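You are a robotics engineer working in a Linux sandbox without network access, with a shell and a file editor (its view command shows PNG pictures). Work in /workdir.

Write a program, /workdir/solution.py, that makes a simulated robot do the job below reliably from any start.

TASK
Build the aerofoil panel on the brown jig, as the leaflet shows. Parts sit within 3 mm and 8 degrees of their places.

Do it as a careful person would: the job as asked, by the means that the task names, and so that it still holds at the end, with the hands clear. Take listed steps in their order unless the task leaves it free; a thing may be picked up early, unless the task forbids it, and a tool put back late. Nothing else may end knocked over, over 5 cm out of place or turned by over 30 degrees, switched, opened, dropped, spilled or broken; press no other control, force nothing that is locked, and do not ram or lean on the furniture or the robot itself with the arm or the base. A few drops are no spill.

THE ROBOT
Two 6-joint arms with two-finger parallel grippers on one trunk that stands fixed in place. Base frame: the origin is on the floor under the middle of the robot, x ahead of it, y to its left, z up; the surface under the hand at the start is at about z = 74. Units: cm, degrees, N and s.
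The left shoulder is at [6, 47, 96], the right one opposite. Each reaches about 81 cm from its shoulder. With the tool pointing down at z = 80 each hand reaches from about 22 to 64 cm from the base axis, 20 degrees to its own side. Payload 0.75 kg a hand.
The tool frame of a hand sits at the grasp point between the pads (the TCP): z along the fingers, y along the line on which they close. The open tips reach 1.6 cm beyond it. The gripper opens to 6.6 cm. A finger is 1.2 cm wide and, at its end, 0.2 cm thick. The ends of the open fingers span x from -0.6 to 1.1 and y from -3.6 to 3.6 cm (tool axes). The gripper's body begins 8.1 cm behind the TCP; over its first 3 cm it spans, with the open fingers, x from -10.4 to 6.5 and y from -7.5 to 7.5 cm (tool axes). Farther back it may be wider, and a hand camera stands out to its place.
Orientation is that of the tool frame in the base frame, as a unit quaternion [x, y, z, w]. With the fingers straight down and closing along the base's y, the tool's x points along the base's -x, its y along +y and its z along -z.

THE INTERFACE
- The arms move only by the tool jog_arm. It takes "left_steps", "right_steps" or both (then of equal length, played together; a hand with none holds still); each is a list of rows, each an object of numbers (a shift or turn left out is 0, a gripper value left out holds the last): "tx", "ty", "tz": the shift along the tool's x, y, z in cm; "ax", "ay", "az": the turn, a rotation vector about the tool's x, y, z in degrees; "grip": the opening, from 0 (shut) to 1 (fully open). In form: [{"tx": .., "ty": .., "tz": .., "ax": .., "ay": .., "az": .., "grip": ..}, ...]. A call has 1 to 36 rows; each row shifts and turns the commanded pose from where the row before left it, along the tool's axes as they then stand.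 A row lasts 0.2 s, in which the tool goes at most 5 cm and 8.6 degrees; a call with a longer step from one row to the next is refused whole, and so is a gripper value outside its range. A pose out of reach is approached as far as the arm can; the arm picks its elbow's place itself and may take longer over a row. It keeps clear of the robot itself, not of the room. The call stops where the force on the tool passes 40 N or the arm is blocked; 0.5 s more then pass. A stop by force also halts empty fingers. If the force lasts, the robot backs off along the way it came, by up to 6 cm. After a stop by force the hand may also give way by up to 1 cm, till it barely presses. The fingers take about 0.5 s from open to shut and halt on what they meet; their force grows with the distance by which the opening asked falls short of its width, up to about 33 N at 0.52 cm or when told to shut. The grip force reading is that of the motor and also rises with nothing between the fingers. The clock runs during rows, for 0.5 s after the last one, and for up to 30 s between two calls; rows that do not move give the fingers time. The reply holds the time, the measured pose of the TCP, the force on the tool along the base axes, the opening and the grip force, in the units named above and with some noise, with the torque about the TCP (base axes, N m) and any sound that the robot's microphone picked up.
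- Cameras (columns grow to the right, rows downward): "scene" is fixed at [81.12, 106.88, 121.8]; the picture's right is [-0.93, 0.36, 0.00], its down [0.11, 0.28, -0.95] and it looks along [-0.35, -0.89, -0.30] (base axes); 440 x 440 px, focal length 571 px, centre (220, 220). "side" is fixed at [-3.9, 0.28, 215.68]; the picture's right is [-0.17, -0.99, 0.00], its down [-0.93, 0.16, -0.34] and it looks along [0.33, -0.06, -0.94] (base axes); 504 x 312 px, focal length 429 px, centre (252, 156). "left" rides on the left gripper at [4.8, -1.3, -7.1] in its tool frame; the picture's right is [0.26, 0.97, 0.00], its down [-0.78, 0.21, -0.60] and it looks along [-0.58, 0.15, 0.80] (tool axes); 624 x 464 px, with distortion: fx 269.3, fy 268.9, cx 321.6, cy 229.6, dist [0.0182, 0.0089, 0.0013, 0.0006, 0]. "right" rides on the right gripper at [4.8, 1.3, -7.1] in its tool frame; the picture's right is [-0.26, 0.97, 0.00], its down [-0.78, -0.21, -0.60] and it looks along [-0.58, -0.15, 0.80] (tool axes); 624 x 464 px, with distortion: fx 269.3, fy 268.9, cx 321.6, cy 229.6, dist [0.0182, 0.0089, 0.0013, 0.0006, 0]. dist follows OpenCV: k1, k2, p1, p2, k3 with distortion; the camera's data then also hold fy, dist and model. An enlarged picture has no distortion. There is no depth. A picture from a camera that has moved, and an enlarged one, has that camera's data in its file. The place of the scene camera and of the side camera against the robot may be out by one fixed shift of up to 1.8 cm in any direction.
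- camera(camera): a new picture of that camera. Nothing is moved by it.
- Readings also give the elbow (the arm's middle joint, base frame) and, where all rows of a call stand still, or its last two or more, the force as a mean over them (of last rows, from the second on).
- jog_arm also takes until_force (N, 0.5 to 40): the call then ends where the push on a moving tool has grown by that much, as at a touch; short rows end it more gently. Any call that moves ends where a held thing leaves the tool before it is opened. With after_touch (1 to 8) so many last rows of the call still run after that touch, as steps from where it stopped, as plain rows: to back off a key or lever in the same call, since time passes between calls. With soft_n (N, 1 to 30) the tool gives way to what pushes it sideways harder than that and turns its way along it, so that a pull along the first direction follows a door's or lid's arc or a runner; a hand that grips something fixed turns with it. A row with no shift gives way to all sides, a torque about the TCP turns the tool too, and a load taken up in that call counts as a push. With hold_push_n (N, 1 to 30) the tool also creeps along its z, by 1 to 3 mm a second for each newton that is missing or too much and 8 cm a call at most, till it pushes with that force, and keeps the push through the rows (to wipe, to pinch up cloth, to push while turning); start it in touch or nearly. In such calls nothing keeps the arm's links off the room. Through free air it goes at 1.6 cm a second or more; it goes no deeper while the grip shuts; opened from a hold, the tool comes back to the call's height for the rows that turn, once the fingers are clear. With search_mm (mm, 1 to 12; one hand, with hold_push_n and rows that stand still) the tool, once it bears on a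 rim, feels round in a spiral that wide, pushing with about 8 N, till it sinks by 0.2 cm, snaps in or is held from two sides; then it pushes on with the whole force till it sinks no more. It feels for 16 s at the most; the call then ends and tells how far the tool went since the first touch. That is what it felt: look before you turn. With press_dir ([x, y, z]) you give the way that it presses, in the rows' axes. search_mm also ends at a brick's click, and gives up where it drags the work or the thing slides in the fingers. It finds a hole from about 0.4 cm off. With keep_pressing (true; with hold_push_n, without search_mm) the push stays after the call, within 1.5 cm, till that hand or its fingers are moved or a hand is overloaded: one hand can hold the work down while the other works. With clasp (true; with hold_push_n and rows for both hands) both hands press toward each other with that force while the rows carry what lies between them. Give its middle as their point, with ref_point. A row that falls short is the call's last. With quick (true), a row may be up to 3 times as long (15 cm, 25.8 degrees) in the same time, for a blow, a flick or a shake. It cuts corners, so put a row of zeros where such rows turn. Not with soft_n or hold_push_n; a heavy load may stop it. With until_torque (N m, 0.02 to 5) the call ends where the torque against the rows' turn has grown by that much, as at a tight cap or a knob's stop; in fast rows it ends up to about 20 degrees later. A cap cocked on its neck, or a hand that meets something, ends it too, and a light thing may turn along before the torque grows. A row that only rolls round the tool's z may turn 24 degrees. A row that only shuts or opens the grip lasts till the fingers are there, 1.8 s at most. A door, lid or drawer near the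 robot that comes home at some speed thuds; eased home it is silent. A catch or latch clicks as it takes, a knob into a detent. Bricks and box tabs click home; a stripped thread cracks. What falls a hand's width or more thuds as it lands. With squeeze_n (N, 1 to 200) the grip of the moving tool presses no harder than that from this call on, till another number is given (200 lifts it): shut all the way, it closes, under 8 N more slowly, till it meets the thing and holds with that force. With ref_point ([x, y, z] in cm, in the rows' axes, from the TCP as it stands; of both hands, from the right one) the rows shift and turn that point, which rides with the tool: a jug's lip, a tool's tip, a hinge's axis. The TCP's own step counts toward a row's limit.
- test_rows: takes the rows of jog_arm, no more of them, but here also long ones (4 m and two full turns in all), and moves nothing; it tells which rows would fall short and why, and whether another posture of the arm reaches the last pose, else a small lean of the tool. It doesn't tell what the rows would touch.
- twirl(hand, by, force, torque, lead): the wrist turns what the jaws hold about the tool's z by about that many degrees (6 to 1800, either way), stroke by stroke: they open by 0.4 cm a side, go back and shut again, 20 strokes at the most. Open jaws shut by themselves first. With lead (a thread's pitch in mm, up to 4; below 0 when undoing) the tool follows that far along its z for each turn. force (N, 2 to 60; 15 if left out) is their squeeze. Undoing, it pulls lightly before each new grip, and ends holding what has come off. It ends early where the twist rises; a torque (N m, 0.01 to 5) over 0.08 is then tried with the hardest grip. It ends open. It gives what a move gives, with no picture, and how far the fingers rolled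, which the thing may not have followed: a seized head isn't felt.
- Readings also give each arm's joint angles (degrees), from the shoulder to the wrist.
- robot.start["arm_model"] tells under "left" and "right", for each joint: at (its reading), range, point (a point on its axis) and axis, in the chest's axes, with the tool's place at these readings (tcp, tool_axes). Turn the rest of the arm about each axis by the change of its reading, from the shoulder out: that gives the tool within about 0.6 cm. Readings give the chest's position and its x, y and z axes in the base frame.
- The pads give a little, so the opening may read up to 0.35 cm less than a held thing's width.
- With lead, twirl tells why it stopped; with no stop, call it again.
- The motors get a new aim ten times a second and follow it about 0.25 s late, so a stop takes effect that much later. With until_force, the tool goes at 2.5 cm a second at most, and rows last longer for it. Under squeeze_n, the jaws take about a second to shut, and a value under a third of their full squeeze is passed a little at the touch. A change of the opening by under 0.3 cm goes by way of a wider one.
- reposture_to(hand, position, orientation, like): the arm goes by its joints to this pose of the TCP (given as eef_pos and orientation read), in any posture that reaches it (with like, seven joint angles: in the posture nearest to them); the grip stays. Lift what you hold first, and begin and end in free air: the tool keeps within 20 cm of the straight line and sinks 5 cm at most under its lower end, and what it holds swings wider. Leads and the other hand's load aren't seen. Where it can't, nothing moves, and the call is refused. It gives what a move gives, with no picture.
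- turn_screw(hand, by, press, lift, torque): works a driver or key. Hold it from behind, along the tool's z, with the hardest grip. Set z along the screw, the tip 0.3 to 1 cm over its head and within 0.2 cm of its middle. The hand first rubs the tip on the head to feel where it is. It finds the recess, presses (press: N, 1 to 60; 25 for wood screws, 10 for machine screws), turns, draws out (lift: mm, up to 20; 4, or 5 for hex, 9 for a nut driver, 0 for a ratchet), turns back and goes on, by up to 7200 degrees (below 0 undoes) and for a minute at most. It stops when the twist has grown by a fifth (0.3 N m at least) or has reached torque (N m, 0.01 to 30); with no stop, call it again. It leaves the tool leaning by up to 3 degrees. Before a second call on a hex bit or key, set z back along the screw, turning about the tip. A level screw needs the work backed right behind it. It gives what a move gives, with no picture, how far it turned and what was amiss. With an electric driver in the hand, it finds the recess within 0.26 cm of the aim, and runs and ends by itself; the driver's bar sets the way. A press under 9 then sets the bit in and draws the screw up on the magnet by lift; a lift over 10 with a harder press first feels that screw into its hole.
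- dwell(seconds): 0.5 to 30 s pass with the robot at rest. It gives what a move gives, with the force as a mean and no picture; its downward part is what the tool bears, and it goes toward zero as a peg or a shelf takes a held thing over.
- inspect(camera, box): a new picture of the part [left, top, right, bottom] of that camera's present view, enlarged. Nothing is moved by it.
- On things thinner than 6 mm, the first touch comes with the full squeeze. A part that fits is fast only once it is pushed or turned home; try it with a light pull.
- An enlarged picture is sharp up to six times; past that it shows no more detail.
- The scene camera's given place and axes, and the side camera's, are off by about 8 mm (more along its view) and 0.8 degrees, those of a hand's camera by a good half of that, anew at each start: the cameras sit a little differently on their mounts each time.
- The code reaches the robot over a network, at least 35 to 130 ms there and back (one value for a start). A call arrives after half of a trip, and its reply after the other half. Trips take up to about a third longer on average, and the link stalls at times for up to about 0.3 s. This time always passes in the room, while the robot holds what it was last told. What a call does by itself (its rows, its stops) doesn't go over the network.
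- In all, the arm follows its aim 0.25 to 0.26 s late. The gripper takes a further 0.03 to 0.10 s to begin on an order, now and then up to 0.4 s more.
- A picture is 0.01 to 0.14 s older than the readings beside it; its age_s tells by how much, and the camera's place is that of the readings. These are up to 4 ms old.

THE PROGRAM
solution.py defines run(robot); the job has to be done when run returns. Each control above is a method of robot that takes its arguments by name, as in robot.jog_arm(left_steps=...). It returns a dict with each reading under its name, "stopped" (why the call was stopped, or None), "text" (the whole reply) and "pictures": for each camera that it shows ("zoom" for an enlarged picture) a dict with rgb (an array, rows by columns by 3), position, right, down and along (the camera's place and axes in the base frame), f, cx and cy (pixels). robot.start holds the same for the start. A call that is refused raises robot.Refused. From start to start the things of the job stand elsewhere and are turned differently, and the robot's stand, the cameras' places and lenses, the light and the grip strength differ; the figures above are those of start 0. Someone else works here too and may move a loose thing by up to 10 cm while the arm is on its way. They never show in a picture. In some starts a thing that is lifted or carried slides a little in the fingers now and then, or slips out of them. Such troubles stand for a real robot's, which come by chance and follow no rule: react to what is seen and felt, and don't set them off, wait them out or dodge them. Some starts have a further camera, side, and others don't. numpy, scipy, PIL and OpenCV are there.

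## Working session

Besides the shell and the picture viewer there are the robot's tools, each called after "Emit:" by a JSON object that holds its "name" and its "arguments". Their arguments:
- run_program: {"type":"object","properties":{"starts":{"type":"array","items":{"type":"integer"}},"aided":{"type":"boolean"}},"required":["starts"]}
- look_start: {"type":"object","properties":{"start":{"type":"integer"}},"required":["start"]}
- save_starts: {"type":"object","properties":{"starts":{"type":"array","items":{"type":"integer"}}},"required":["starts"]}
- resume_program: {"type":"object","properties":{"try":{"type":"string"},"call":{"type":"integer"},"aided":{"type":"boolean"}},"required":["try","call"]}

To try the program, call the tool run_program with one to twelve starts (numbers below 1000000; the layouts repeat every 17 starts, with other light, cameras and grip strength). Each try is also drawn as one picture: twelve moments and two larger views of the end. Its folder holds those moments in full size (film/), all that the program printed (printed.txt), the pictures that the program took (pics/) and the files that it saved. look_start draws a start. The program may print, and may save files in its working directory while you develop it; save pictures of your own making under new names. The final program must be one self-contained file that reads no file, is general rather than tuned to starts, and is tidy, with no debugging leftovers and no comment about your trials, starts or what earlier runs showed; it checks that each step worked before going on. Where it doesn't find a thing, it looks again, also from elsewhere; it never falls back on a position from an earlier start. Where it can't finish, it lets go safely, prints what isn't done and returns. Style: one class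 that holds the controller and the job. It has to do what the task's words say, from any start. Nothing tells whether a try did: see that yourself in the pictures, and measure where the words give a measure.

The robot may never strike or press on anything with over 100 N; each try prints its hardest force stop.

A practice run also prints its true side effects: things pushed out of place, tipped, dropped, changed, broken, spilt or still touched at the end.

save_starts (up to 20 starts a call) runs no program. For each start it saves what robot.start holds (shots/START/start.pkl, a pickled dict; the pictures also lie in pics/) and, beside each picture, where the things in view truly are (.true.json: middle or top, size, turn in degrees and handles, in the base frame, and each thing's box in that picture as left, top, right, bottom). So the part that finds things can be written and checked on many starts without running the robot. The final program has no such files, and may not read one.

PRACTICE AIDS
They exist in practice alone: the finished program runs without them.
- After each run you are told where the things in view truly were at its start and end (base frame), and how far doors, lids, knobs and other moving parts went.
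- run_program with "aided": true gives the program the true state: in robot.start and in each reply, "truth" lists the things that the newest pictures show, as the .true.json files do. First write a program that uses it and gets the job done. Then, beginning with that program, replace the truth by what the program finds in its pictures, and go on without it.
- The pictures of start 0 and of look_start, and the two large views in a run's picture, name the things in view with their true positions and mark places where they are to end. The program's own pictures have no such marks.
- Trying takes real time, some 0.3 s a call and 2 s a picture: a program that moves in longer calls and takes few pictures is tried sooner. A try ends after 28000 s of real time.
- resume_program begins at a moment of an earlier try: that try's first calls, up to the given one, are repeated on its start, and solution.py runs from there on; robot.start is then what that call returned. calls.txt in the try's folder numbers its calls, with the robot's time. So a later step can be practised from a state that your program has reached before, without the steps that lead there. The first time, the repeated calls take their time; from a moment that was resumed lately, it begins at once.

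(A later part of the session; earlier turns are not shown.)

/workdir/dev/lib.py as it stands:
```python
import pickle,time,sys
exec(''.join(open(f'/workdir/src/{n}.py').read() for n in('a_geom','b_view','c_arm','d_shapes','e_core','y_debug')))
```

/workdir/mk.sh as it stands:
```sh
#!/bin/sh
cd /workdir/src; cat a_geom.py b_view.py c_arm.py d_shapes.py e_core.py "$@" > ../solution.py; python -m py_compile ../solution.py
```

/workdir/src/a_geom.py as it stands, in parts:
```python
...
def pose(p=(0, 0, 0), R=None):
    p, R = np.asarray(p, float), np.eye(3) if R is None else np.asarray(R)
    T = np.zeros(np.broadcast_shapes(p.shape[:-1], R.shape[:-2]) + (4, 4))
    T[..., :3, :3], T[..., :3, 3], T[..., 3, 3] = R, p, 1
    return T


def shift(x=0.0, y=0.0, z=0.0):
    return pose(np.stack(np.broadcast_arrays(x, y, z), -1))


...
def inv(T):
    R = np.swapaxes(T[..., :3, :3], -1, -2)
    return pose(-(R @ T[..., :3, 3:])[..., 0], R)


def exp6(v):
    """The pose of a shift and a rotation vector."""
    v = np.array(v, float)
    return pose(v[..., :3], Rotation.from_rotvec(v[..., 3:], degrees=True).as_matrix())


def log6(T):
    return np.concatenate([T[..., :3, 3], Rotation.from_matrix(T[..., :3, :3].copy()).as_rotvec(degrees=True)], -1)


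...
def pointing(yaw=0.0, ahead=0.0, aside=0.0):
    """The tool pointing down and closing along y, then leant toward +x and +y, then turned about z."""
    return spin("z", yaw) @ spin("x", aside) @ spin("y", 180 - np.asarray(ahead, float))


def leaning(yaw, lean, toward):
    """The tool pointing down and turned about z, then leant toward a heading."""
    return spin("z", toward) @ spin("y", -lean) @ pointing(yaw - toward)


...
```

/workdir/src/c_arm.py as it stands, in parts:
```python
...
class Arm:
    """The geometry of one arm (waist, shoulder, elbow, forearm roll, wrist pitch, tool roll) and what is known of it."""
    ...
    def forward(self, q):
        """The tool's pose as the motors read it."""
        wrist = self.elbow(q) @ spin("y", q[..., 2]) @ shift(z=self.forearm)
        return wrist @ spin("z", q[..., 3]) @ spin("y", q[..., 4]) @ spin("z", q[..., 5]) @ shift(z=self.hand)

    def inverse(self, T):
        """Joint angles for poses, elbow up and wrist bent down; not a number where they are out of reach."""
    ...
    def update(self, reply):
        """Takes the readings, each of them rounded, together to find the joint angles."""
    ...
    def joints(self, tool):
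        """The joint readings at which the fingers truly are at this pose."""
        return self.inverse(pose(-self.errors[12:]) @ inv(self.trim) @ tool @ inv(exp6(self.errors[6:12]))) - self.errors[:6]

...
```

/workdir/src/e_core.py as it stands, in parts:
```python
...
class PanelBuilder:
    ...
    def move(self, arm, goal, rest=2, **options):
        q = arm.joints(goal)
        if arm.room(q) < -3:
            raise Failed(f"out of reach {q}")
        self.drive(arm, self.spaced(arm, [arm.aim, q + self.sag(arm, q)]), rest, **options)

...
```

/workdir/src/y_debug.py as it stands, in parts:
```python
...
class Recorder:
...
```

```bash
cd /workdir/dev; cat e4.py; cat > b4.py <<'E'
from lib import *
np.set_printoptions(precision=3)
L=pickle.load(open('/workdir/runs/009_start0/log.pkl','rb'))
for j in (3,4,5):
    J=[e for e in L if e.get('j')==j];print(j)
    prev=None
    for e in J:
        q=np.array(e['rep']['right_orientation']);qc=Rotation.from_matrix(e['cmd'][1]).as_quat();qc*=np.sign(q@qc)
        print(qc.round(4).tolist(),q,'' if prev is None else (q-prev)*1000,Rotation.from_quat(q).as_euler('xyz',degrees=True).round(1));prev=q
E
python b4.py
```

```text
def run(robot):
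    x=X(robot);st=robot.start
    C=Chain(st['arm_model']['right'],np.array(st['chest position']))
    x.go('left',[30,25,100],ori())
    x.go('right',[46,-20,90],ori(90,0),hold=2)
    x.go('right',[54,-12,84],ori(180,-35),hold=2)
    q=np.array(x.last['right_joint angles'])[C.USED];q,_=C.inverse(pose(*x.cmd['right']),q);print(q)
    for j,amp,d in((0,.8,.06),(1,1.3,.08),(2,1.2,.1),(3,.8,.1),(4,.8,.1),(5,.8,.1)):
        for s in [amp*.6]+list(np.arange(amp*.6+d,amp*.6+11*d,d))+[-amp*.3]+list(np.arange(-amp*.3-d,-amp*.3-9*d,-d))+[0]:
            qq=q.copy();qq[j]+=s;T=C.forward(qq);x.go('right',T[:3,3],T[:3,:3]);x.log[-1].update(j=j,qc=qq)
    # force stop
    x.go('right',[50,-18,80],ori(180,-20),hold=2);x.show('right','pre')
    r=x.go('right',[50,-18,75],step=.5,until_force=4);x.show('right','touch');print(r['text'])
    x.jog('right',[{},{}]);x.show('right','rest')
    x.jog('right',[{'tz':-3}]);x.show('right','up3')
    x.done()
3
[0.9545, -0.0027, 0.2983, -0.0019] [ 0.954 -0.008  0.298  0.001]  [-179.8  -34.7   -1. ]
[0.9546, -0.0033, 0.2978, -0.0023] [ 0.954 -0.007  0.298  0.001] [0. 1. 0. 0.] [-179.8  -34.7   -0.9]
[0.9548, -0.0038, 0.2973, -0.0027] [ 0.954 -0.007  0.298  0.001] [0. 0. 0. 0.] [-179.8  -34.7   -0.9]
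[0.9549, -0.0044, 0.2968, -0.0031] [ 0.954 -0.007  0.298  0.001] [0. 0. 0. 0.] [-179.8  -34.7   -0.9]
[0.9551, -0.005, 0.2962, -0.0035] [ 0.956 -0.011  0.292 -0.002] [ 2. -4. -6. -3.] [-179.3  -34.    -1.5]
[0.9552, -0.0055, 0.2957, -0.0039] [ 0.956 -0.011  0.292 -0.002] [0. 0. 0. 0.] [-179.3  -34.    -1.5]
[0.9554, -0.0061, 0.2952, -0.0043] [ 0.956 -0.011  0.292 -0.002] [0. 0. 0. 0.] [-179.3  -34.    -1.5]
[0.9555, -0.0067, 0.2947, -0.0047] [ 0.956 -0.011  0.292 -0.002] [0. 0. 0. 0.] [-179.3  -34.    -1.5]
[0.9557, -0.0072, 0.2942, -0.0052] [ 0.956 -0.011  0.292 -0.002] [0. 0. 0. 0.] [-179.3  -34.    -1.5]
[0.9558, -0.0078, 0.2937, -0.0056] [ 0.956 -0.011  0.292 -0.002] [0. 0. 0. 0.] [-179.3  -34.    -1.5]
[0.956, -0.0083, 0.2932, -0.006] [ 0.956 -0.012  0.292 -0.003] [ 0. -1.  0. -1.] [-179.1  -34.    -1.7]
[0.9533, 0.0014, 0.3019, 0.001] [ 0.955 -0.006  0.297  0.004] [-1.  6.  5.  7.] [179.7 -34.6  -0.6]
[0.9532, 0.0019, 0.3024, 0.0014] [ 0.955 -0.004  0.297  0.004] [0. 2. 0. 0.] [179.6 -34.6  -0.4]
[0.953, 0.0025, 0.3029, 0.0018] [ 0.955 -0.004  0.297  0.004] [0. 0. 0. 0.] [179.6 -34.6  -0.4]
[0.9528, 0.003, 0.3034, 0.0022] [ 0.955 -0.004  0.297  0.004] [0. 0. 0. 0.] [179.6 -34.6  -0.4]
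[0.9527, 0.0036, 0.3039, 0.0026] [ 0.955 -0.004  0.297  0.004] [0. 0. 0. 0.] [179.6 -34.6  -0.4]
[0.9525, 0.0042, 0.3044, 0.003] [0.953 0.    0.303 0.005] [-2.  4.  6.  1.] [179.3 -35.3   0.2]
[0.9524, 0.0047, 0.3049, 0.0034] [0.953 0.    0.303 0.006] [0. 0. 0. 1.] [179.2 -35.3   0.3]
[0.9522, 0.0053, 0.3055, 0.0038] [0.953 0.    0.303 0.006] [0. 0. 0. 0.] [179.2 -35.3   0.3]
[0.952, 0.0059, 0.306, 0.0042] [0.953 0.002 0.303 0.007] [0. 2. 0. 1.] [179.  -35.3   0.6]
[0.9519, 0.0064, 0.3065, 0.0046] [0.953 0.002 0.302 0.007] [ 0.  0. -1.  0.] [179.  -35.2   0.6]
[0.9537, -0.0, 0.3007, -0.0] [ 0.954 -0.002  0.298  0.001] [ 1. -4. -4. -6.] [180.  -34.7  -0.2]
4
[0.9542, -0.0012, 0.2992, 0.0037] [ 0.954 -0.001  0.299  0.003]  [179.6 -34.8  -0. ]
[0.9543, -0.0014, 0.2989, 0.0045] [ 0.955 -0.004  0.296  0.008] [ 1. -3. -3.  5.] [179.1 -34.4  -0.2]
[0.9544, -0.0017, 0.2986, 0.0052] [ 0.955 -0.004  0.296  0.008] [0. 0. 0. 0.] [179.1 -34.4  -0.2]
[0.9545, -0.0019, 0.2983, 0.006] [ 0.955 -0.004  0.296  0.008] [0. 0. 0. 0.] [179.1 -34.4  -0.2]
[0.9546, -0.0021, 0.298, 0.0068] [ 0.955 -0.004  0.296  0.008] [0. 0. 0. 0.] [179.1 -34.4  -0.2]
[0.9546, -0.0024, 0.2976, 0.0076] [ 0.955 -0.004  0.296  0.008] [0. 0. 0. 0.] [179.1 -34.4  -0.2]
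[0.9547, -0.0026, 0.2973, 0.0083] [ 0.955 -0.004  0.295  0.011] [ 0.  0. -1.  3.] [178.7 -34.3  -0.1]
[0.9548, -0.0029, 0.297, 0.0091] [ 0.956 -0.006  0.294  0.011] [ 1. -2. -1.  0.] [178.8 -34.2  -0.3]
[0.9549, -0.0031, 0.2967, 0.0099] [ 0.956 -0.006  0.294  0.011] [0. 0. 0. 0.] [178.8 -34.2  -0.3]
[0.955, -0.0034, 0.2964, 0.0107] [ 0.956 -0.006  0.294  0.011] [0. 0. 0. 0.] [178.8 -34.2  -0.3]
[0.9551, -0.0036, 0.2961, 0.0114] [ 0.956 -0.006  0.294  0.014] [0. 0. 0. 3.] [178.4 -34.2  -0.2]
[0.9535, 0.0006, 0.3015, -0.0019] [ 0.955 -0.002  0.297  0.005] [-1.  4.  3. -9.] [179.4 -34.6  -0.1]
[0.9534, 0.0008, 0.3018, -0.0026] [ 0.955 -0.002  0.297  0.   ] [ 0.  0.  0. -5.] [-179.9  -34.6   -0.3]
[0.9533, 0.0011, 0.3021, -0.0034] [ 0.955 -0.001  0.297  0.   ] [0. 1. 0. 0.] [-180.   -34.6   -0.1]
[0.9532, 0.0013, 0.3024, -0.0042] [ 0.955 -0.001  0.297  0.   ] [0. 0. 0. 0.] [-180.   -34.6   -0.1]
[0.9531, 0.0016, 0.3027, -0.0049] [ 0.955 -0.001  0.297  0.   ] [0. 0. 0. 0.] [-180.   -34.6   -0.1]
[0.953, 0.0018, 0.303, -0.0057] [ 0.955 -0.001  0.297 -0.001] [ 0.  0.  0. -1.] [-179.8  -34.6   -0.2]
[0.9529, 0.002, 0.3033, -0.0065] [ 0.954  0.001  0.3   -0.005] [-1.  2.  3. -4.] [-179.4  -34.9   -0.1]
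[0.9528, 0.0023, 0.3036, -0.0073] [ 0.954  0.001  0.3   -0.005] [0. 0. 0. 0.] [-179.4  -34.9   -0.1]
[0.9527, 0.0025, 0.3039, -0.008] [ 0.954  0.001  0.3   -0.005] [0. 0. 0. 0.] [-179.4  -34.9   -0.1]
[0.9526, 0.0028, 0.3042, -0.0088] [ 0.954  0.001  0.3   -0.005] [0. 0. 0. 0.] [-179.4  -34.9   -0.1]
[0.9537, -0.0, 0.3007, -0.0] [ 0.954 -0.002  0.3    0.004] [ 0. -3.  0.  9.] [179.6 -34.9  -0.1]
5
[0.9537, -0.004, 0.3007, -0.0013] [ 0.954 -0.003  0.299  0.003]  [179.7 -34.8  -0.3]
[0.9537, -0.0048, 0.3007, -0.0015] [ 0.955 -0.006  0.296  0.004] [ 1. -3. -3.  1.] [179.7 -34.4  -0.6]
[0.9537, -0.0057, 0.3007, -0.0018] [ 0.955 -0.007  0.296  0.004] [ 0. -1.  0.  0.] [179.8 -34.4  -0.8]
[0.9537, -0.0065, 0.3007, -0.0021] [ 0.955 -0.007  0.296  0.004] [0. 0. 0. 0.] [179.8 -34.4  -0.8]
[0.9537, -0.0073, 0.3007, -0.0023] [ 0.955 -0.006  0.296  0.004] [0. 1. 0. 0.] [179.7 -34.4  -0.6]
[0.9537, -0.0082, 0.3007, -0.0026] [ 0.955 -0.008  0.297  0.001] [ 0. -2.  1. -3.] [-179.8  -34.5   -1. ]
[0.9537, -0.009, 0.3007, -0.0028] [ 0.955 -0.008  0.297  0.   ] [ 0.  0.  0. -1.] [-179.7  -34.5   -1.1]
[0.9537, -0.0098, 0.3007, -0.0031] [ 0.955 -0.008  0.297  0.   ] [0. 0. 0. 0.] [-179.7  -34.5   -1.1]
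[0.9537, -0.0107, 0.3007, -0.0034] [ 0.954 -0.012  0.298  0.   ] [-1. -4.  1.  0.] [-179.5  -34.7   -1.6]
[0.9536, -0.0115, 0.3007, -0.0036] [ 0.954 -0.012  0.298  0.002] [0. 0. 0. 2.] [-179.8  -34.7   -1.5]
[0.9536, -0.0123, 0.3007, -0.0039] [ 0.954 -0.012  0.298  0.002] [0. 0. 0. 0.] [-179.8  -34.7   -1.5]
[0.9537, 0.002, 0.3007, 0.0006] [ 0.954 -0.005  0.298  0.001] [ 0.  7.  0. -1.] [-179.9  -34.7   -0.6]
[0.9537, 0.0028, 0.3007, 0.0009] [ 0.955 -0.003  0.298  0.002] [1. 2. 0. 1.] [179.9 -34.7  -0.3]
[0.9537, 0.0037, 0.3007, 0.0012] [ 0.955 -0.002  0.297  0.004] [ 0.  1. -1.  2.] [179.6 -34.6  -0.1]
[0.9537, 0.0045, 0.3007, 0.0014] [ 0.955 -0.002  0.297  0.004] [0. 0. 0. 0.] [179.6 -34.6  -0.1]
[0.9537, 0.0053, 0.3007, 0.0017] [ 0.955 -0.002  0.297  0.004] [0. 0. 0. 0.] [179.6 -34.6  -0.1]
[0.9537, 0.0062, 0.3007, 0.0019] [0.955 0.    0.297 0.004] [0. 2. 0. 0.] [179.5 -34.6   0.2]
[0.9537, 0.007, 0.3007, 0.0022] [0.955 0.003 0.297 0.007] [0. 3. 0. 3.] [178.9 -34.5   0.7]
[0.9537, 0.0078, 0.3007, 0.0025] [0.955 0.003 0.297 0.007] [0. 0. 0. 0.] [178.9 -34.5   0.7]
[0.9537, 0.0087, 0.3007, 0.0027] [0.955 0.003 0.297 0.007] [0. 0. 0. 0.] [178.9 -34.5   0.7]
[0.9537, 0.0095, 0.3007, 0.003] [0.955 0.003 0.297 0.007] [0. 0. 0. 0.] [178.9 -34.5   0.7]
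[0.9537, -0.0, 0.3007, -0.0] [0.955 0.002 0.297 0.003] [ 0. -1.  0. -4.] [179.5 -34.5   0.4]
```

```bash
cd /workdir/dev; cat > b5.py <<'E'
from lib import *
L=pickle.load(open('/workdir/runs/009_start0/log.pkl','rb'))
A=Arm('right',L[0]['rep'])
def tau(A,F,M):
    q=A.q+np.r_[np.zeros((1,6)),np.eye(6)*.01];T=A.forward(q)
    v=(T[1:,:3,3]-T[0,:3,3])/100/np.radians(.01);w=log6(T[1:]@inv(T[0]))[:,3:]/.01
    return v@F+w@M
for j in (0,3,4):
    print(j)
    for e in [e for e in L if e.get('j')==j]:
        A.update(e['rep']);print(e['rep']['time'],e['qc']-A.q,tau(A,e['rep']['right_force'],e['rep']['right_torque']))
E
python b5.py
```

```text
0
11.2 [ 0.47 -0.02  0.79 -0.26 -0.66 -0.  ] [-1.01 -1.32 -0.82 -0.34  0.13  0.04]
12.1 [ 0.52 -0.02  0.7  -0.25 -0.45 -0.04] [-0.7  -0.76 -0.8  -0.25 -0.12  0.01]
12.9 [ 0.51 -0.03  0.62 -0.27 -0.46 -0.01] [-0.12 -2.05 -2.18 -0.42 -0.68 -0.  ]
13.8 [ 0.51 -0.    0.57 -0.27 -0.43 -0.  ] [ 0.06 -0.27  0.68  0.03  0.52 -0.07]
14.6 [ 0.48  0.    0.56 -0.25 -0.42  0.01] [-0.69 -0.95  0.21 -0.18  0.47 -0.07]
15.4 [ 0.48 -0.02  0.58 -0.28 -0.47 -0.  ] [-0.89 -0.64  0.12 -0.21  0.4  -0.05]
16.3 [ 0.44 -0.03  0.55 -0.29 -0.46  0.01] [-0.45 -1.11  0.03 -0.16  0.39 -0.04]
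17.1 [ 0.44 -0.03  0.56 -0.33 -0.44  0.04] [-0.94 -0.68  0.36 -0.19  0.51 -0.06]
17.9 [ 0.42 -0.08  0.59 -0.35 -0.45  0.  ] [-0.72 -0.82  0.21 -0.19  0.5  -0.06]
18.8 [ 0.37 -0.1   0.61 -0.33 -0.48  0.  ] [-1.03 -0.56  0.47 -0.16  0.6  -0.04]
19.7 [ 0.42 -0.1   0.6  -0.34 -0.48 -0.  ] [-0.61 -0.36  0.59 -0.11  0.52 -0.07]
20.5 [-0.19 -0.14  0.41 -0.41 -0.22  0.09] [ 0.39 -1.46 -1.87 -0.17 -0.74  0.09]
21.4 [-0.11 -0.12  0.38 -0.45 -0.18  0.21] [ 0.11 -0.21 -0.56 -0.05 -0.28  0.04]
22.2 [-0.15 -0.13  0.38 -0.47 -0.12  0.27] [ 0.35 -0.64 -0.55  0.   -0.08  0.06]
23.0 [-0.21 -0.12  0.35 -0.55 -0.24  0.3 ] [ 0.43 -0.13  0.36  0.03  0.14 -0.09]
23.9 [-0.2  -0.16  0.39 -0.69 -0.38  0.29] [0.18 0.15 1.78 0.34 1.   0.05]
24.7 [-0.25 -0.16  0.39 -0.69 -0.38  0.29] [-0.13  0.66  1.82  0.29  0.92  0.05]
25.5 [-0.25 -0.16  0.39 -0.67 -0.37  0.31] [ 0.26 -0.25  0.44  0.15  0.38  0.05]
26.4 [-0.31 -0.16  0.39 -0.67 -0.37  0.31] [ 0.19 -0.25  0.4   0.14  0.31  0.04]
27.2 [-0.25 -0.19  0.41 -0.69 -0.36  0.3 ] [ 0.52 -0.49  0.11  0.13  0.24  0.06]
28.1 [-0.2  -0.17  0.39 -0.73 -0.39  0.5 ] [ 0.09 -0.28  0.04  0.05  0.17  0.06]
28.9 [ 0.4  -0.16  0.32 -0.37 -0.5   0.47] [-0.86 -0.2   0.39 -0.13  0.37 -0.05]
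3
66.2 [ 0.15 -0.35  0.42  0.13 -0.43 -0.42] [ 0.21 -1.07 -1.94 -0.3  -0.86 -0.03]
67.0 [ 0.13 -0.35  0.41  0.26 -0.42 -0.39] [-0.65 -0.37  0.06 -0.14  0.24 -0.04]
68.0 [ 0.12 -0.35  0.41  0.35 -0.42 -0.39] [-0.12 -0.42 -0.6  -0.17 -0.21 -0.06]
68.8 [ 0.12 -0.35  0.4   0.45 -0.42 -0.4 ] [ 0.82 -0.82 -1.57 -0.13 -0.83 -0.04]
69.7 [ 0.11 -0.36  0.38 -0.5  -0.51 -0.12] [-0.56  0.7   1.7   0.15  0.91  0.  ]
70.5 [ 0.11 -0.36  0.4  -0.4  -0.51 -0.12] [-0.87  0.37  1.33  0.1   0.82  0.06]
71.4 [ 0.11 -0.36  0.4  -0.3  -0.51 -0.12] [-0.07  0.5   1.33  0.21  0.63  0.01]
72.2 [ 0.11 -0.35  0.41 -0.2  -0.51 -0.12] [-0.13  0.64  1.33  0.21  0.63  0.04]
73.1 [ 0.11 -0.35  0.41 -0.1  -0.51 -0.12] [-0.53  0.57  1.28  0.13  0.67  0.03]
73.9 [ 0.1  -0.36  0.41  0.   -0.51 -0.12] [-0.38 -0.67  0.25 -0.    0.45  0.01]
74.7 [ 0.1  -0.35  0.42 -0.13 -0.5  -0.11] [-0.13  0.28  1.35  0.11  0.76 -0.06]
75.5 [ 0.1  -0.39  0.49 -0.61 -0.79 -0.12] [-0.93  0.18  1.01  0.17  0.66  0.15]
76.4 [ 0.1  -0.38  0.48 -0.69 -0.77  0.03] [-0.64  0.5   1.25  0.25  0.66  0.13]
77.3 [ 0.09 -0.38  0.49 -0.79 -0.77  0.02] [ 0.59 -0.   -0.27  0.24 -0.23  0.15]
78.1 [ 0.09 -0.38  0.49 -0.89 -0.77  0.02] [ 0.38 -0.29 -0.46  0.12 -0.22  0.11]
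78.9 [ 0.09 -0.38  0.49 -0.99 -0.77  0.02] [-0.07 -0.41 -0.78 -0.02 -0.31  0.11]
79.8 [ 0.07 -0.37  0.32  0.   -0.43 -0.39] [-0.14 -0.23 -0.16  0.03 -0.07  0.1 ]
80.6 [ 0.07 -0.37  0.32 -0.1  -0.46 -0.31] [-1.    0.03 -0.   -0.13  0.08  0.05]
81.4 [ 0.07 -0.37  0.32 -0.2  -0.46 -0.31] [ 0.61 -0.58 -0.42  0.14 -0.24  0.09]
82.2 [ 0.06 -0.37  0.33 -0.35 -0.54 -0.08] [-0.61  0.58  2.01  0.29  1.14  0.07]
83.1 [ 0.07 -0.38  0.37 -0.6  -0.58  0.09] [-0.41  0.77  2.49  0.36  1.36  0.04]
84.0 [ 0.07 -0.37  0.38 -0.45 -0.29  0.2 ] [ 0.23  0.13 -0.33 -0.02 -0.19  0.03]
4
84.8 [ 0.08 -0.38  0.39 -0.16  0.03  0.18] [ 0.06 -1.03 -1.15 -0.18 -0.5  -0.  ]
85.7 [ 0.08 -0.38  0.38 -0.33 -0.59  0.11] [-0.31  0.39  1.11  0.06  0.57 -0.06]
86.5 [ 0.08 -0.38  0.38 -0.33 -0.49  0.11] [-0.45  0.46  1.15  0.04  0.63 -0.09]
87.4 [ 0.08 -0.39  0.39 -0.33 -0.38  0.11] [ 0.2   0.56  1.5   0.19  0.7  -0.09]
88.2 [ 0.08 -0.38  0.4  -0.33 -0.28  0.11] [-0.    0.3   0.8   0.12  0.46 -0.02]
89.0 [ 0.08 -0.38  0.4  -0.33 -0.18  0.11] [-0.16 -0.05  0.47 -0.02  0.37 -0.06]
90.0 [ 0.07 -0.39  0.4  -0.23 -0.45  0.13] [-0.2   0.3   0.48 -0.01  0.22 -0.04]
90.9 [ 0.08 -0.39  0.41 -0.44 -0.39  0.1 ] [ 0.24  0.08  0.44  0.07  0.18 -0.02]
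91.7 [ 0.08 -0.39  0.41 -0.44 -0.29  0.1 ] [-0.15  0.36  0.57  0.01  0.25 -0.03]
92.5 [ 0.08 -0.39  0.41 -0.44 -0.19  0.1 ] [ 0.62 -0.24  0.13  0.09  0.05 -0.02]
93.4 [ 0.1  -0.38  0.42 -0.25 -0.4   0.09] [-0.4  -0.06  0.72  0.11  0.48  0.03]
94.2 [ 0.06 -0.38  0.4  -0.25 -0.99  0.13] [-1.12 -0.05  1.1   0.04  0.98  0.06]
95.0 [ 0.07 -0.38  0.45 -0.73 -0.59  0.4 ] [-0.03  0.42  0.6   0.11  0.35  0.04]
95.8 [ 0.07 -0.4   0.48 -0.72 -0.7   0.44] [ 0.39  0.6   1.46  0.26  0.74 -0.03]
96.7 [ 0.07 -0.39  0.49 -0.75 -0.8   0.51] [-0.04  0.4   1.66  0.24  0.99  0.  ]
97.5 [ 0.07 -0.4   0.51 -0.74 -0.9   0.51] [-0.16  0.55  1.65  0.26  0.95  0.04]
98.3 [ 0.08 -0.39  0.51 -0.76 -0.96  0.51] [0.03 0.41 1.26 0.21 0.7  0.01]
99.2 [ 0.1  -0.4   0.51 -0.63 -0.39  0.51] [-0.15 -0.69 -0.77 -0.14 -0.15 -0.01]
100.0 [ 0.1  -0.4   0.51 -0.54 -0.49  0.42] [ 0.5  -0.44 -0.59 -0.02 -0.26 -0.03]
100.8 [ 0.1  -0.41  0.5  -0.54 -0.58  0.42] [-0.03 -0.51 -0.69 -0.14 -0.22 -0.05]
101.6 [ 0.09 -0.41  0.51 -0.54 -0.68  0.42] [-0.31 -0.14  1.03  0.06  0.71 -0.06]
102.5 [ 0.08 -0.39  0.47 -0.03 -0.5   0.01] [-1.   -0.28  0.71 -0.09  0.63 -0.05]
```

```bash
cd /workdir/src; cat > x2.py <<'E'


BAND = np.array([.33, .7, .33, .12, .12, .12])


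class Exp2(Exp):
    def drive(self, arm, aims, rest=0, width=None, **o):
        q0, path = arm.q.copy(), np.r_[[arm.aim], np.reshape(aims, (-1, 6))]
        r = super().drive(arm, aims, rest, width, **o)
        s = getattr(arm, 'slack', np.zeros(6))
        for d in np.diff(path, axis=0):
            s = np.clip(s + d, -BAND, BAND)
        arm.slack = s
        return r

    def sag(self, arm, q):
        return np.array([0, -0.65, 0.4, 0, -.35, 0.0])

    def error(self, arm, goal):
        T = arm.forward(arm.q)
        return np.r_[goal[:3, 3] - T[:3, 3], log6(goal @ inv(T))[3:]]

    def settle(self, arm, goal, mode):
        hist = []
        for k in range(14):
            e = self.error(arm, goal); hist.append(e)
            if np.hypot(*e[:2]) < .04 and np.linalg.norm(e[3:]) < .3 and abs(e[2]) < .25:
                break
            T = arm.forward(arm.q + np.r_[np.zeros((1, 6)), np.eye(6) * .01])
            J = np.c_[T[1:, :3, 3] - T[0, :3, 3], log6(T[1:] @ inv(T[0]))[:, 3:]].T / .01
            w = np.array([1 / .03, 1 / .03, 1 / .15, 1 / .2, 1 / .2, 1 / .2])
            if mode == 'A':
                dq = np.linalg.solve(J, e)
                take = np.where(abs(dq) > .04, np.sign(dq) * BAND - arm.slack, 0)
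                self.drive(arm, [arm.aim + .9 * dq + .85 * take])
            elif mode == 'B':
                # enumerate which joints to move; cost for reversals
                best = None
                for m in range(1, 64):
                    use = np.array([(m >> j) & 1 for j in range(6)], bool)
                    if use[3:].any() and not use[3:].all():
                        continue
                    dq = np.zeros(6); dq[use] = np.linalg.lstsq(J[:, use] * w[:, None], e * w, rcond=None)[0]
                    take = np.where(use, np.sign(dq) * BAND - arm.slack, 0)
                    cost = (((J @ dq - e) * w) ** 2).sum() + ((J * w[:, None]) ** 2).sum(0) @ ((.15 * take) ** 2 + (.15 * dq) ** 2 + use * np.array([0, 0, 0, .12, .12, .12]) ** 2)
                    if best is None or cost < best[0]:
                        best = cost, dq, take
                self.drive(arm, [arm.aim + .9 * best[1] + .85 * best[2]])
            elif mode == 'C':
                if np.linalg.norm(e[3:]) > .35:
                    dq = np.linalg.solve(J, e)
                    take = np.where(abs(dq) > .04, np.sign(dq) * BAND - arm.slack, 0)
                    self.drive(arm, [arm.aim + .9 * dq + .85 * take])
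                else:
                    self.drive(arm, [arm.inverse(pose(e[:3] * [1, 1, .5]) @ arm.forward(arm.aim))])
        return hist


def run(robot):
    B = Exp2(Recorder(robot)); R, L = B.arms
    out = []
    try:
        B.move(L, shift(34, 36, 104) @ pointing())
        rng = np.random.default_rng(0)
        B.move(R, shift(46, -18, 92) @ leaning(90, 20, 30))
        for base in (shift(54, -8, 84) @ leaning(180, 35, 0), shift(57, -8, 84) @ leaning(90, 28, 90) @ shift(0, 0, 0) if 0 else shift(52, -10, 84) @ leaning(90, 25, 90)):
            for mode in 'ABC':
                for k in range(7):
                    goal = exp6(rng.normal(size=6) * [.8, .8, .3, 0, 0, 0]) @ base @ exp6(rng.normal(size=6) * [0, 0, 0, 1, 1, 1])
                    B.move(R, shift(z=3) @ goal, 0)
                    q = R.joints(goal); B.drive(R, np.linspace(R.aim, q + B.sag(R, q) + [0, .65, 0, 0, 0, 0], 4)[1:])
                    h = B.settle(R, goal, mode)
                    d = []
                    for i in range(4):
                        B.drive(R, [R.inverse(shift(z=-.25) @ R.forward(R.aim))]); d.append(B.error(R, goal))
                    out.append((mode, h, d))
    except Exception:
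        traceback.print_exc(file=sys.stdout)
    pickle.dump((B.log, out), open('log.pkl', 'wb'))
E
../mk.sh y_debug.py x1.py x2.py; cat > ../dev/b6.py <<'E'
from lib import *
log,out=pickle.load(open(sys.argv[1]+'/log.pkl','rb'))
for m,h,d in out: print(m,len(h),'first',h[0],'end',h[-1],'down',d[1][:3],d[-1])
E
```

```text
(no output)
```

Emit:
{"name": "run_program", "arguments": {"starts": [0]}}

```text
start 0: the program ran to its end; ended at 650 s after 725 calls; force stops 0; side effects: none; picture: runs/013_start0/film.png
truly, at the start (base frame, cm): plywood rib middle [48.0, 34.1, 76.3], turned -90.0 degrees; plywood rib middle [48.0, 31.5, 76.3], turned -90.0 degrees; end rib middle [48.0, 28.9, 76.3], turned -90.0 degrees; plywood rib middle [48.0, 26.3, 76.3], turned -90.0 degrees; plywood rib middle [48.0, 23.7, 76.3], turned -90.0 degrees; plywood rib middle [48.0, 21.1, 76.3], turned -90.0 degrees; end rib middle [48.0, 18.5, 76.3], turned -90.0 degrees; plywood rib middle [48.0, 15.9, 76.3], turned -90.0 degrees; spruce spar middle [26.0, -8.5, 74.4], turned -88.0 degrees; spruce spar middle [35.1, -8.0, 75.6], turned -90.0 degrees; carbon tube middle [32.2, -8.0, 75.6], turned -90.0 degrees; foam nose block middle [58.3, -56.4, 75.3], turned -106.0 degrees; foam nose block middle [71.0, -41.4, 75.3], turned 154.0 degrees; foam nose block middle [33.4, -57.6, 75.3], turned 123.0 degrees; foam nose block middle [57.2, -36.3, 75.3], turned 99.0 degrees; foam nose block middle [42.7, -57.1, 75.3], turned 92.0 degrees
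truly, at the end (base frame, cm): plywood rib middle [48.0, 34.1, 76.3], turned -90.0 degrees; plywood rib middle [48.0, 31.5, 76.3], turned -90.0 degrees; end rib middle [48.0, 28.9, 76.3], turned -90.0 degrees; plywood rib middle [48.0, 26.3, 76.3], turned -90.0 degrees; plywood rib middle [48.0, 23.7, 76.3], turned -90.0 degrees; plywood rib middle [48.0, 21.1, 76.3], turned -90.0 degrees; end rib middle [48.0, 18.5, 76.3], turned -90.0 degrees; plywood rib middle [48.0, 15.9, 76.3], turned -90.0 degrees; spruce spar middle [26.0, -8.5, 74.4], turned -88.0 degrees; spruce spar middle [35.1, -8.0, 75.6], turned -90.0 degrees; carbon tube middle [32.2, -8.0, 75.6], turned -90.0 degrees; foam nose block middle [58.3, -56.4, 75.3], turned -106.0 degrees; foam nose block middle [71.0, -41.4, 75.3], turned 154.0 degrees; foam nose block middle [33.4, -57.6, 75.3], turned 123.0 degrees; foam nose block middle [57.2, -36.3, 75.3], turned 99.0 degrees; foam nose block middle [42.7, -57.1, 75.3], turned 92.0 degrees
```

```bash
cd /workdir/dev; python b6.py ../runs/013_start0
```

```text
A 6 first [-0.29  0.15 -0.26 -0.32  0.17  0.03] end [-0.02  0.03 -0.14  0.2   0.09 -0.03] down [-0.09 -0.01  0.29] [-0.1  -0.09  0.69 -0.08  0.34  0.01]
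A 14 first [-0.42  0.18 -0.23 -0.19  0.4   0.41] end [ 0.01  0.1   0.08  0.12 -0.15  0.15] down [-0.07 -0.19  0.11] [-0.14 -0.3   0.36 -0.11  0.55 -0.58]
A 10 first [-0.09 -0.13 -0.28 -0.06  0.31 -0.09] end [ 0.01  0.01 -0.03  0.18 -0.06 -0.17] down [-0.06 -0.03 -0.06] [-0.08 -0.    0.15 -0.19  0.38 -0.31]
A 14 first [-0.22  0.21 -0.29 -0.28  0.29 -0.02] end [ 0.05 -0.16  0.13 -0.2   0.04 -0.48] down [-0.16  0.1  -0.09] [-0.31 -0.05 -0.21 -0.41  1.04  0.3 ]
A 14 first [-0.03 -0.29  0.01 -0.05  0.2  -0.44] end [-0.01 -0.07 -0.09 -0.23  0.14  0.02] down [ 0.   -0.05  0.2 ] [ 0.02 -0.02  0.94  0.18 -0.31 -0.17]
A 8 first [-0.37  0.14 -0.24 -0.18 -0.03 -0.01] end [-0.   -0.   -0.04 -0.3  -0.04 -0.01] down [0.05 0.1  0.08] [-0.07  0.05  0.   -0.55  0.26  0.24]
A 6 first [-0.09 -0.27 -0.05 -0.01  0.25 -0.12] end [ 0.   -0.02 -0.11 -0.02  0.03  0.14] down [ 0.   -0.08  0.18] [-0.04 -0.13  0.69 -0.01  0.06  0.04]
B 6 first [-0.43  0.27 -0.22 -0.12  0.08  0.39] end [ 0.01  0.02  0.25 -0.08  0.06  0.15] down [ 0.07 -0.03  0.62] [ 0.03 -0.09  1.1  -0.16  0.1   0.06]
B 14 first [-0.11 -0.09 -0.12 -0.08  0.26 -0.03] end [ 0.16  0.09  0.18 -0.12 -0.4   0.12] down [-0.17 -0.17 -0.11] [-0.28 -0.27 -0.13 -1.3   1.24 -0.27]
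B 14 first [-0.32  0.15 -0.06 -0.16  0.29 -0.01] end [ 0.02 -0.03  0.1   0.33  0.18  0.41] down [-0.01 -0.2   0.2 ] [-0.04 -0.29  0.63 -0.1   0.37  0.11]
B 14 first [ 0.08 -0.24 -0.13  0.08  0.05 -0.18] end [ 0.01  0.06 -0.1  -0.4  -0.09  0.11] down [-0.07 -0.08 -0.21] [-0.23 -0.24 -0.3  -1.3   0.6  -0.39]
B 14 first [-0.28  0.3  -0.13 -0.34  0.1   0.07] end [ 0.05 -0.11 -0.12  0.07  0.28 -0.  ] down [ 0.01 -0.05 -0.2 ] [-0.06 -0.18 -0.23 -0.33  0.68  0.25]
B 14 first [ 0.04 -0.22 -0.16 -0.08  0.15 -0.62] end [ 0.09  0.06  0.43  0.26 -0.38 -0.07] down [-0.    0.08  0.18] [-0.12  0.01  0.1  -0.27 -0.02 -0.22]
B 7 first [-0.25  0.06 -0.15 -0.13  0.09  0.02] end [-0.   -0.03  0.15  0.15 -0.06  0.11] down [-0.11 -0.07  0.38] [-0.14 -0.12  0.61 -0.1   0.44  0.33]
C 14 first [ 0.1  -0.2  -0.01  0.07  0.01 -0.16] end [-0.05  0.04 -0.13 -0.02  0.07  0.26] down [-0.12 -0.    0.32] [-0.15 -0.04  0.73 -0.02  0.09  0.33]
C 14 first [-0.37  0.17 -0.27 -0.28  0.13  0.17] end [-0.11 -0.05  0.05 -0.17 -0.16 -0.  ] down [-0.2  -0.14 -0.13] [-0.34 -0.21 -0.16 -1.    0.88 -0.11]
C 14 first [-0.18 -0.08 -0.13 -0.22  0.24  0.07] end [-0.07  0.11 -0.13  0.18  0.11  0.09] down [ 0.08 -0.04  0.34] [ 0.09 -0.06  1.02  0.39 -0.05 -0.12]
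C 11 first [ 0.13 -0.24 -0.21 -0.05  0.02 -0.44] end [-0.01 -0.   -0.03  0.02  0.14 -0.12] down [-0.18 -0.11 -0.24] [-0.35 -0.21 -0.35 -0.66  1.05 -0.23]
C 14 first [-0.32  0.19 -0.17 -0.26  0.18  0.06] end [ 0.01  0.08 -0.02  0.2  -0.02  0.02] down [-0.06  0.07  0.33] [-0.06  0.05  0.77  0.08  0.08  0.36]
C 14 first [ 0.04 -0.24 -0.17 -0.08  0.19 -0.48] end [-0.04 -0.13 -0.07 -0.37  0.28  0.13] down [ 0.11 -0.04  0.09] [-0.08 -0.12 -0.   -0.48  0.25 -0.29]
C 14 first [-0.17  0.14 -0.09 -0.07  0.03  0.23] end [ 0.09  0.02  0.24  0.3  -0.06 -0.03] down [0.12 0.01 0.44] [ 0.08 -0.09  0.9   0.07  0.08 -0.11]
A 5 first [ 0.05 -0.28 -0.11 -0.    0.42 -0.08] end [-0.03 -0.01 -0.06 -0.15 -0.1   0.23] down [-0.12 -0.15 -0.13] [-0.26 -0.3  -0.19 -0.8   0.7   0.37]
A 5 first [-0.37  0.16 -0.15 -0.08  0.23  0.41] end [ 0.03 -0.02  0.02  0.07 -0.08 -0.1 ] down [-0.1   0.07  0.08] [-0.11  0.08  0.22 -0.11  0.37  0.19]
A 9 first [ 0.05 -0.24 -0.35 -0.08  0.2  -0.26] end [ 0.01 -0.01  0.08  0.21 -0.09 -0.07] down [-0.06  0.03  0.24] [-0.15  0.01  0.25  0.02  0.55  0.12]
A 8 first [-0.24  0.32 -0.08  0.09 -0.03  0.5 ] end [-0.01 -0.04 -0.11 -0.2  -0.09  0.01] down [-0.17 -0.07  0.15] [-0.19 -0.1   0.56 -0.23  0.27  0.19]
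A 14 first [ 0.07 -0.2  -0.19  0.23 -0.2   0.09] end [-0.11  0.11 -0.09 -0.02  0.23 -0.24] down [-0.13  0.22  0.36] [-0.07  0.22  0.93  0.38  0.12  0.44]
A 10 first [-0.   -0.2  -0.31  0.21  0.14 -0.11] end [-0.02 -0.01 -0.01  0.02  0.07 -0.11] down [-0.04 -0.08 -0.05] [-0.11 -0.11 -0.   -0.21  0.63 -0.13]
A 9 first [-0.32  0.19 -0.17 -0.01  0.2   0.27] end [ 0.03 -0.01 -0.1   0.05 -0.08 -0.13] down [-0.1  -0.06 -0.19] [-0.34 -0.13 -0.22 -0.38  1.13 -0.35]
B 14 first [ 0.03 -0.25 -0.25 -0.06  0.06 -0.01] end [-0.1  -0.04 -0.16 -0.06 -0.31  0.17] down [0.08 0.08 0.31] [ 0.14  0.13  1.02  0.22 -0.78 -0.  ]
B 14 first [-0.42  0.21 -0.22  0.03  0.4   0.41] end [-0.02 -0.12 -0.22  0.41  0.48 -0.12] down [-0.03 -0.17 -0.06] [-0.05 -0.18 -0.06  0.02  1.09 -0.24]
B 14 first [-0.26  0.32 -0.21  0.18  0.35  0.46] end [ 0.15  0.06 -0.    0.07  0.38  0.24] down [-0.1  -0.06 -0.42] [-0.32 -0.2  -0.52 -0.42  1.55  0.25]
B 14 first [-0.07 -0.16 -0.11 -0.01  0.39  0.12] end [-0.15 -0.06 -0.08 -0.38  0.39  0.18] down [-0.07  0.    0.22] [-0.1  -0.01  0.81 -0.13 -0.05 -0.1 ]
B 14 first [-0.26  0.03 -0.09  0.07  0.3   0.41] end [-0.01 -0.1  -0.25 -0.04  0.48 -0.25] down [ 0.14 -0.07  0.4 ] [ 0.11 -0.11  0.89  0.31 -0.18  0.01]
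B 10 first [-0.01 -0.34 -0.13  0.18  0.18 -0.2 ] end [-0.03 -0.01 -0.   -0.2   0.11  0.15] down [0.05 0.09 0.49] [-0.01  0.09  0.94 -0.02 -0.01  0.19]
B 10 first [-0.15  0.03 -0.18  0.2   0.38  0.04] end [ 0.01  0.04 -0.15  0.04  0.25 -0.07] down [-0.05 -0.   -0.14] [-0.15 -0.05 -0.16 -0.22  0.78 -0.02]
C 12 first [-0.29  0.25 -0.15  0.16  0.25  0.5 ] end [-0.02 -0.   -0.21 -0.07  0.08 -0.28] down [-0.25 -0.12 -0.3 ] [-0.43 -0.21 -0.28 -0.83  1.11  0.18]
C 14 first [ 0.07 -0.29 -0.25  0.15  0.3  -0.09] end [ 0.01 -0.09 -0.05 -0.09  0.3  -0.04] down [-0.04 -0.1   0.04] [-0.09 -0.14  0.11 -0.53  0.94 -0.11]
C 6 first [-0.04 -0.17  0.02  0.21  0.    0.02] end [-0.03  0.   -0.06 -0.05 -0.01 -0.  ] down [-0.21 -0.07 -0.16] [-0.35 -0.14 -0.18 -0.55  0.96  0.21]
C 14 first [-0.23  0.08 -0.05 -0.04  0.25  0.4 ] end [ 0.02 -0.07 -0.09 -0.26  0.09  0.12] down [-0.09 -0.16 -0.09] [-0.02 -0.11  0.48 -0.49  0.49  0.22]
C 14 first [ 0.02 -0.29 -0.22  0.07  0.46 -0.19] end [ 0.07  0.02 -0.08  0.22 -0.02 -0.27] down [ 0.02 -0.02  0.32] [ 0.   -0.02  0.87 -0.04 -0.03  0.25]
C 14 first [-0.37  0.05 -0.13  0.01  0.37  0.54] end [-0.01  0.06  0.11 -0.25  0.07  0.16] down [-0.05  0.08  0.35] [-0.15  0.07  0.73 -0.23  0.27  0.47]
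C 14 first [ 0.01 -0.24 -0.21  0.3   0.26  0.01] end [ 0.    0.08  0.26  0.12 -0.15  0.45] down [-0.11  0.02 -0.09] [-0.31 -0.13 -0.17 -0.33  0.9  -0.26]
```

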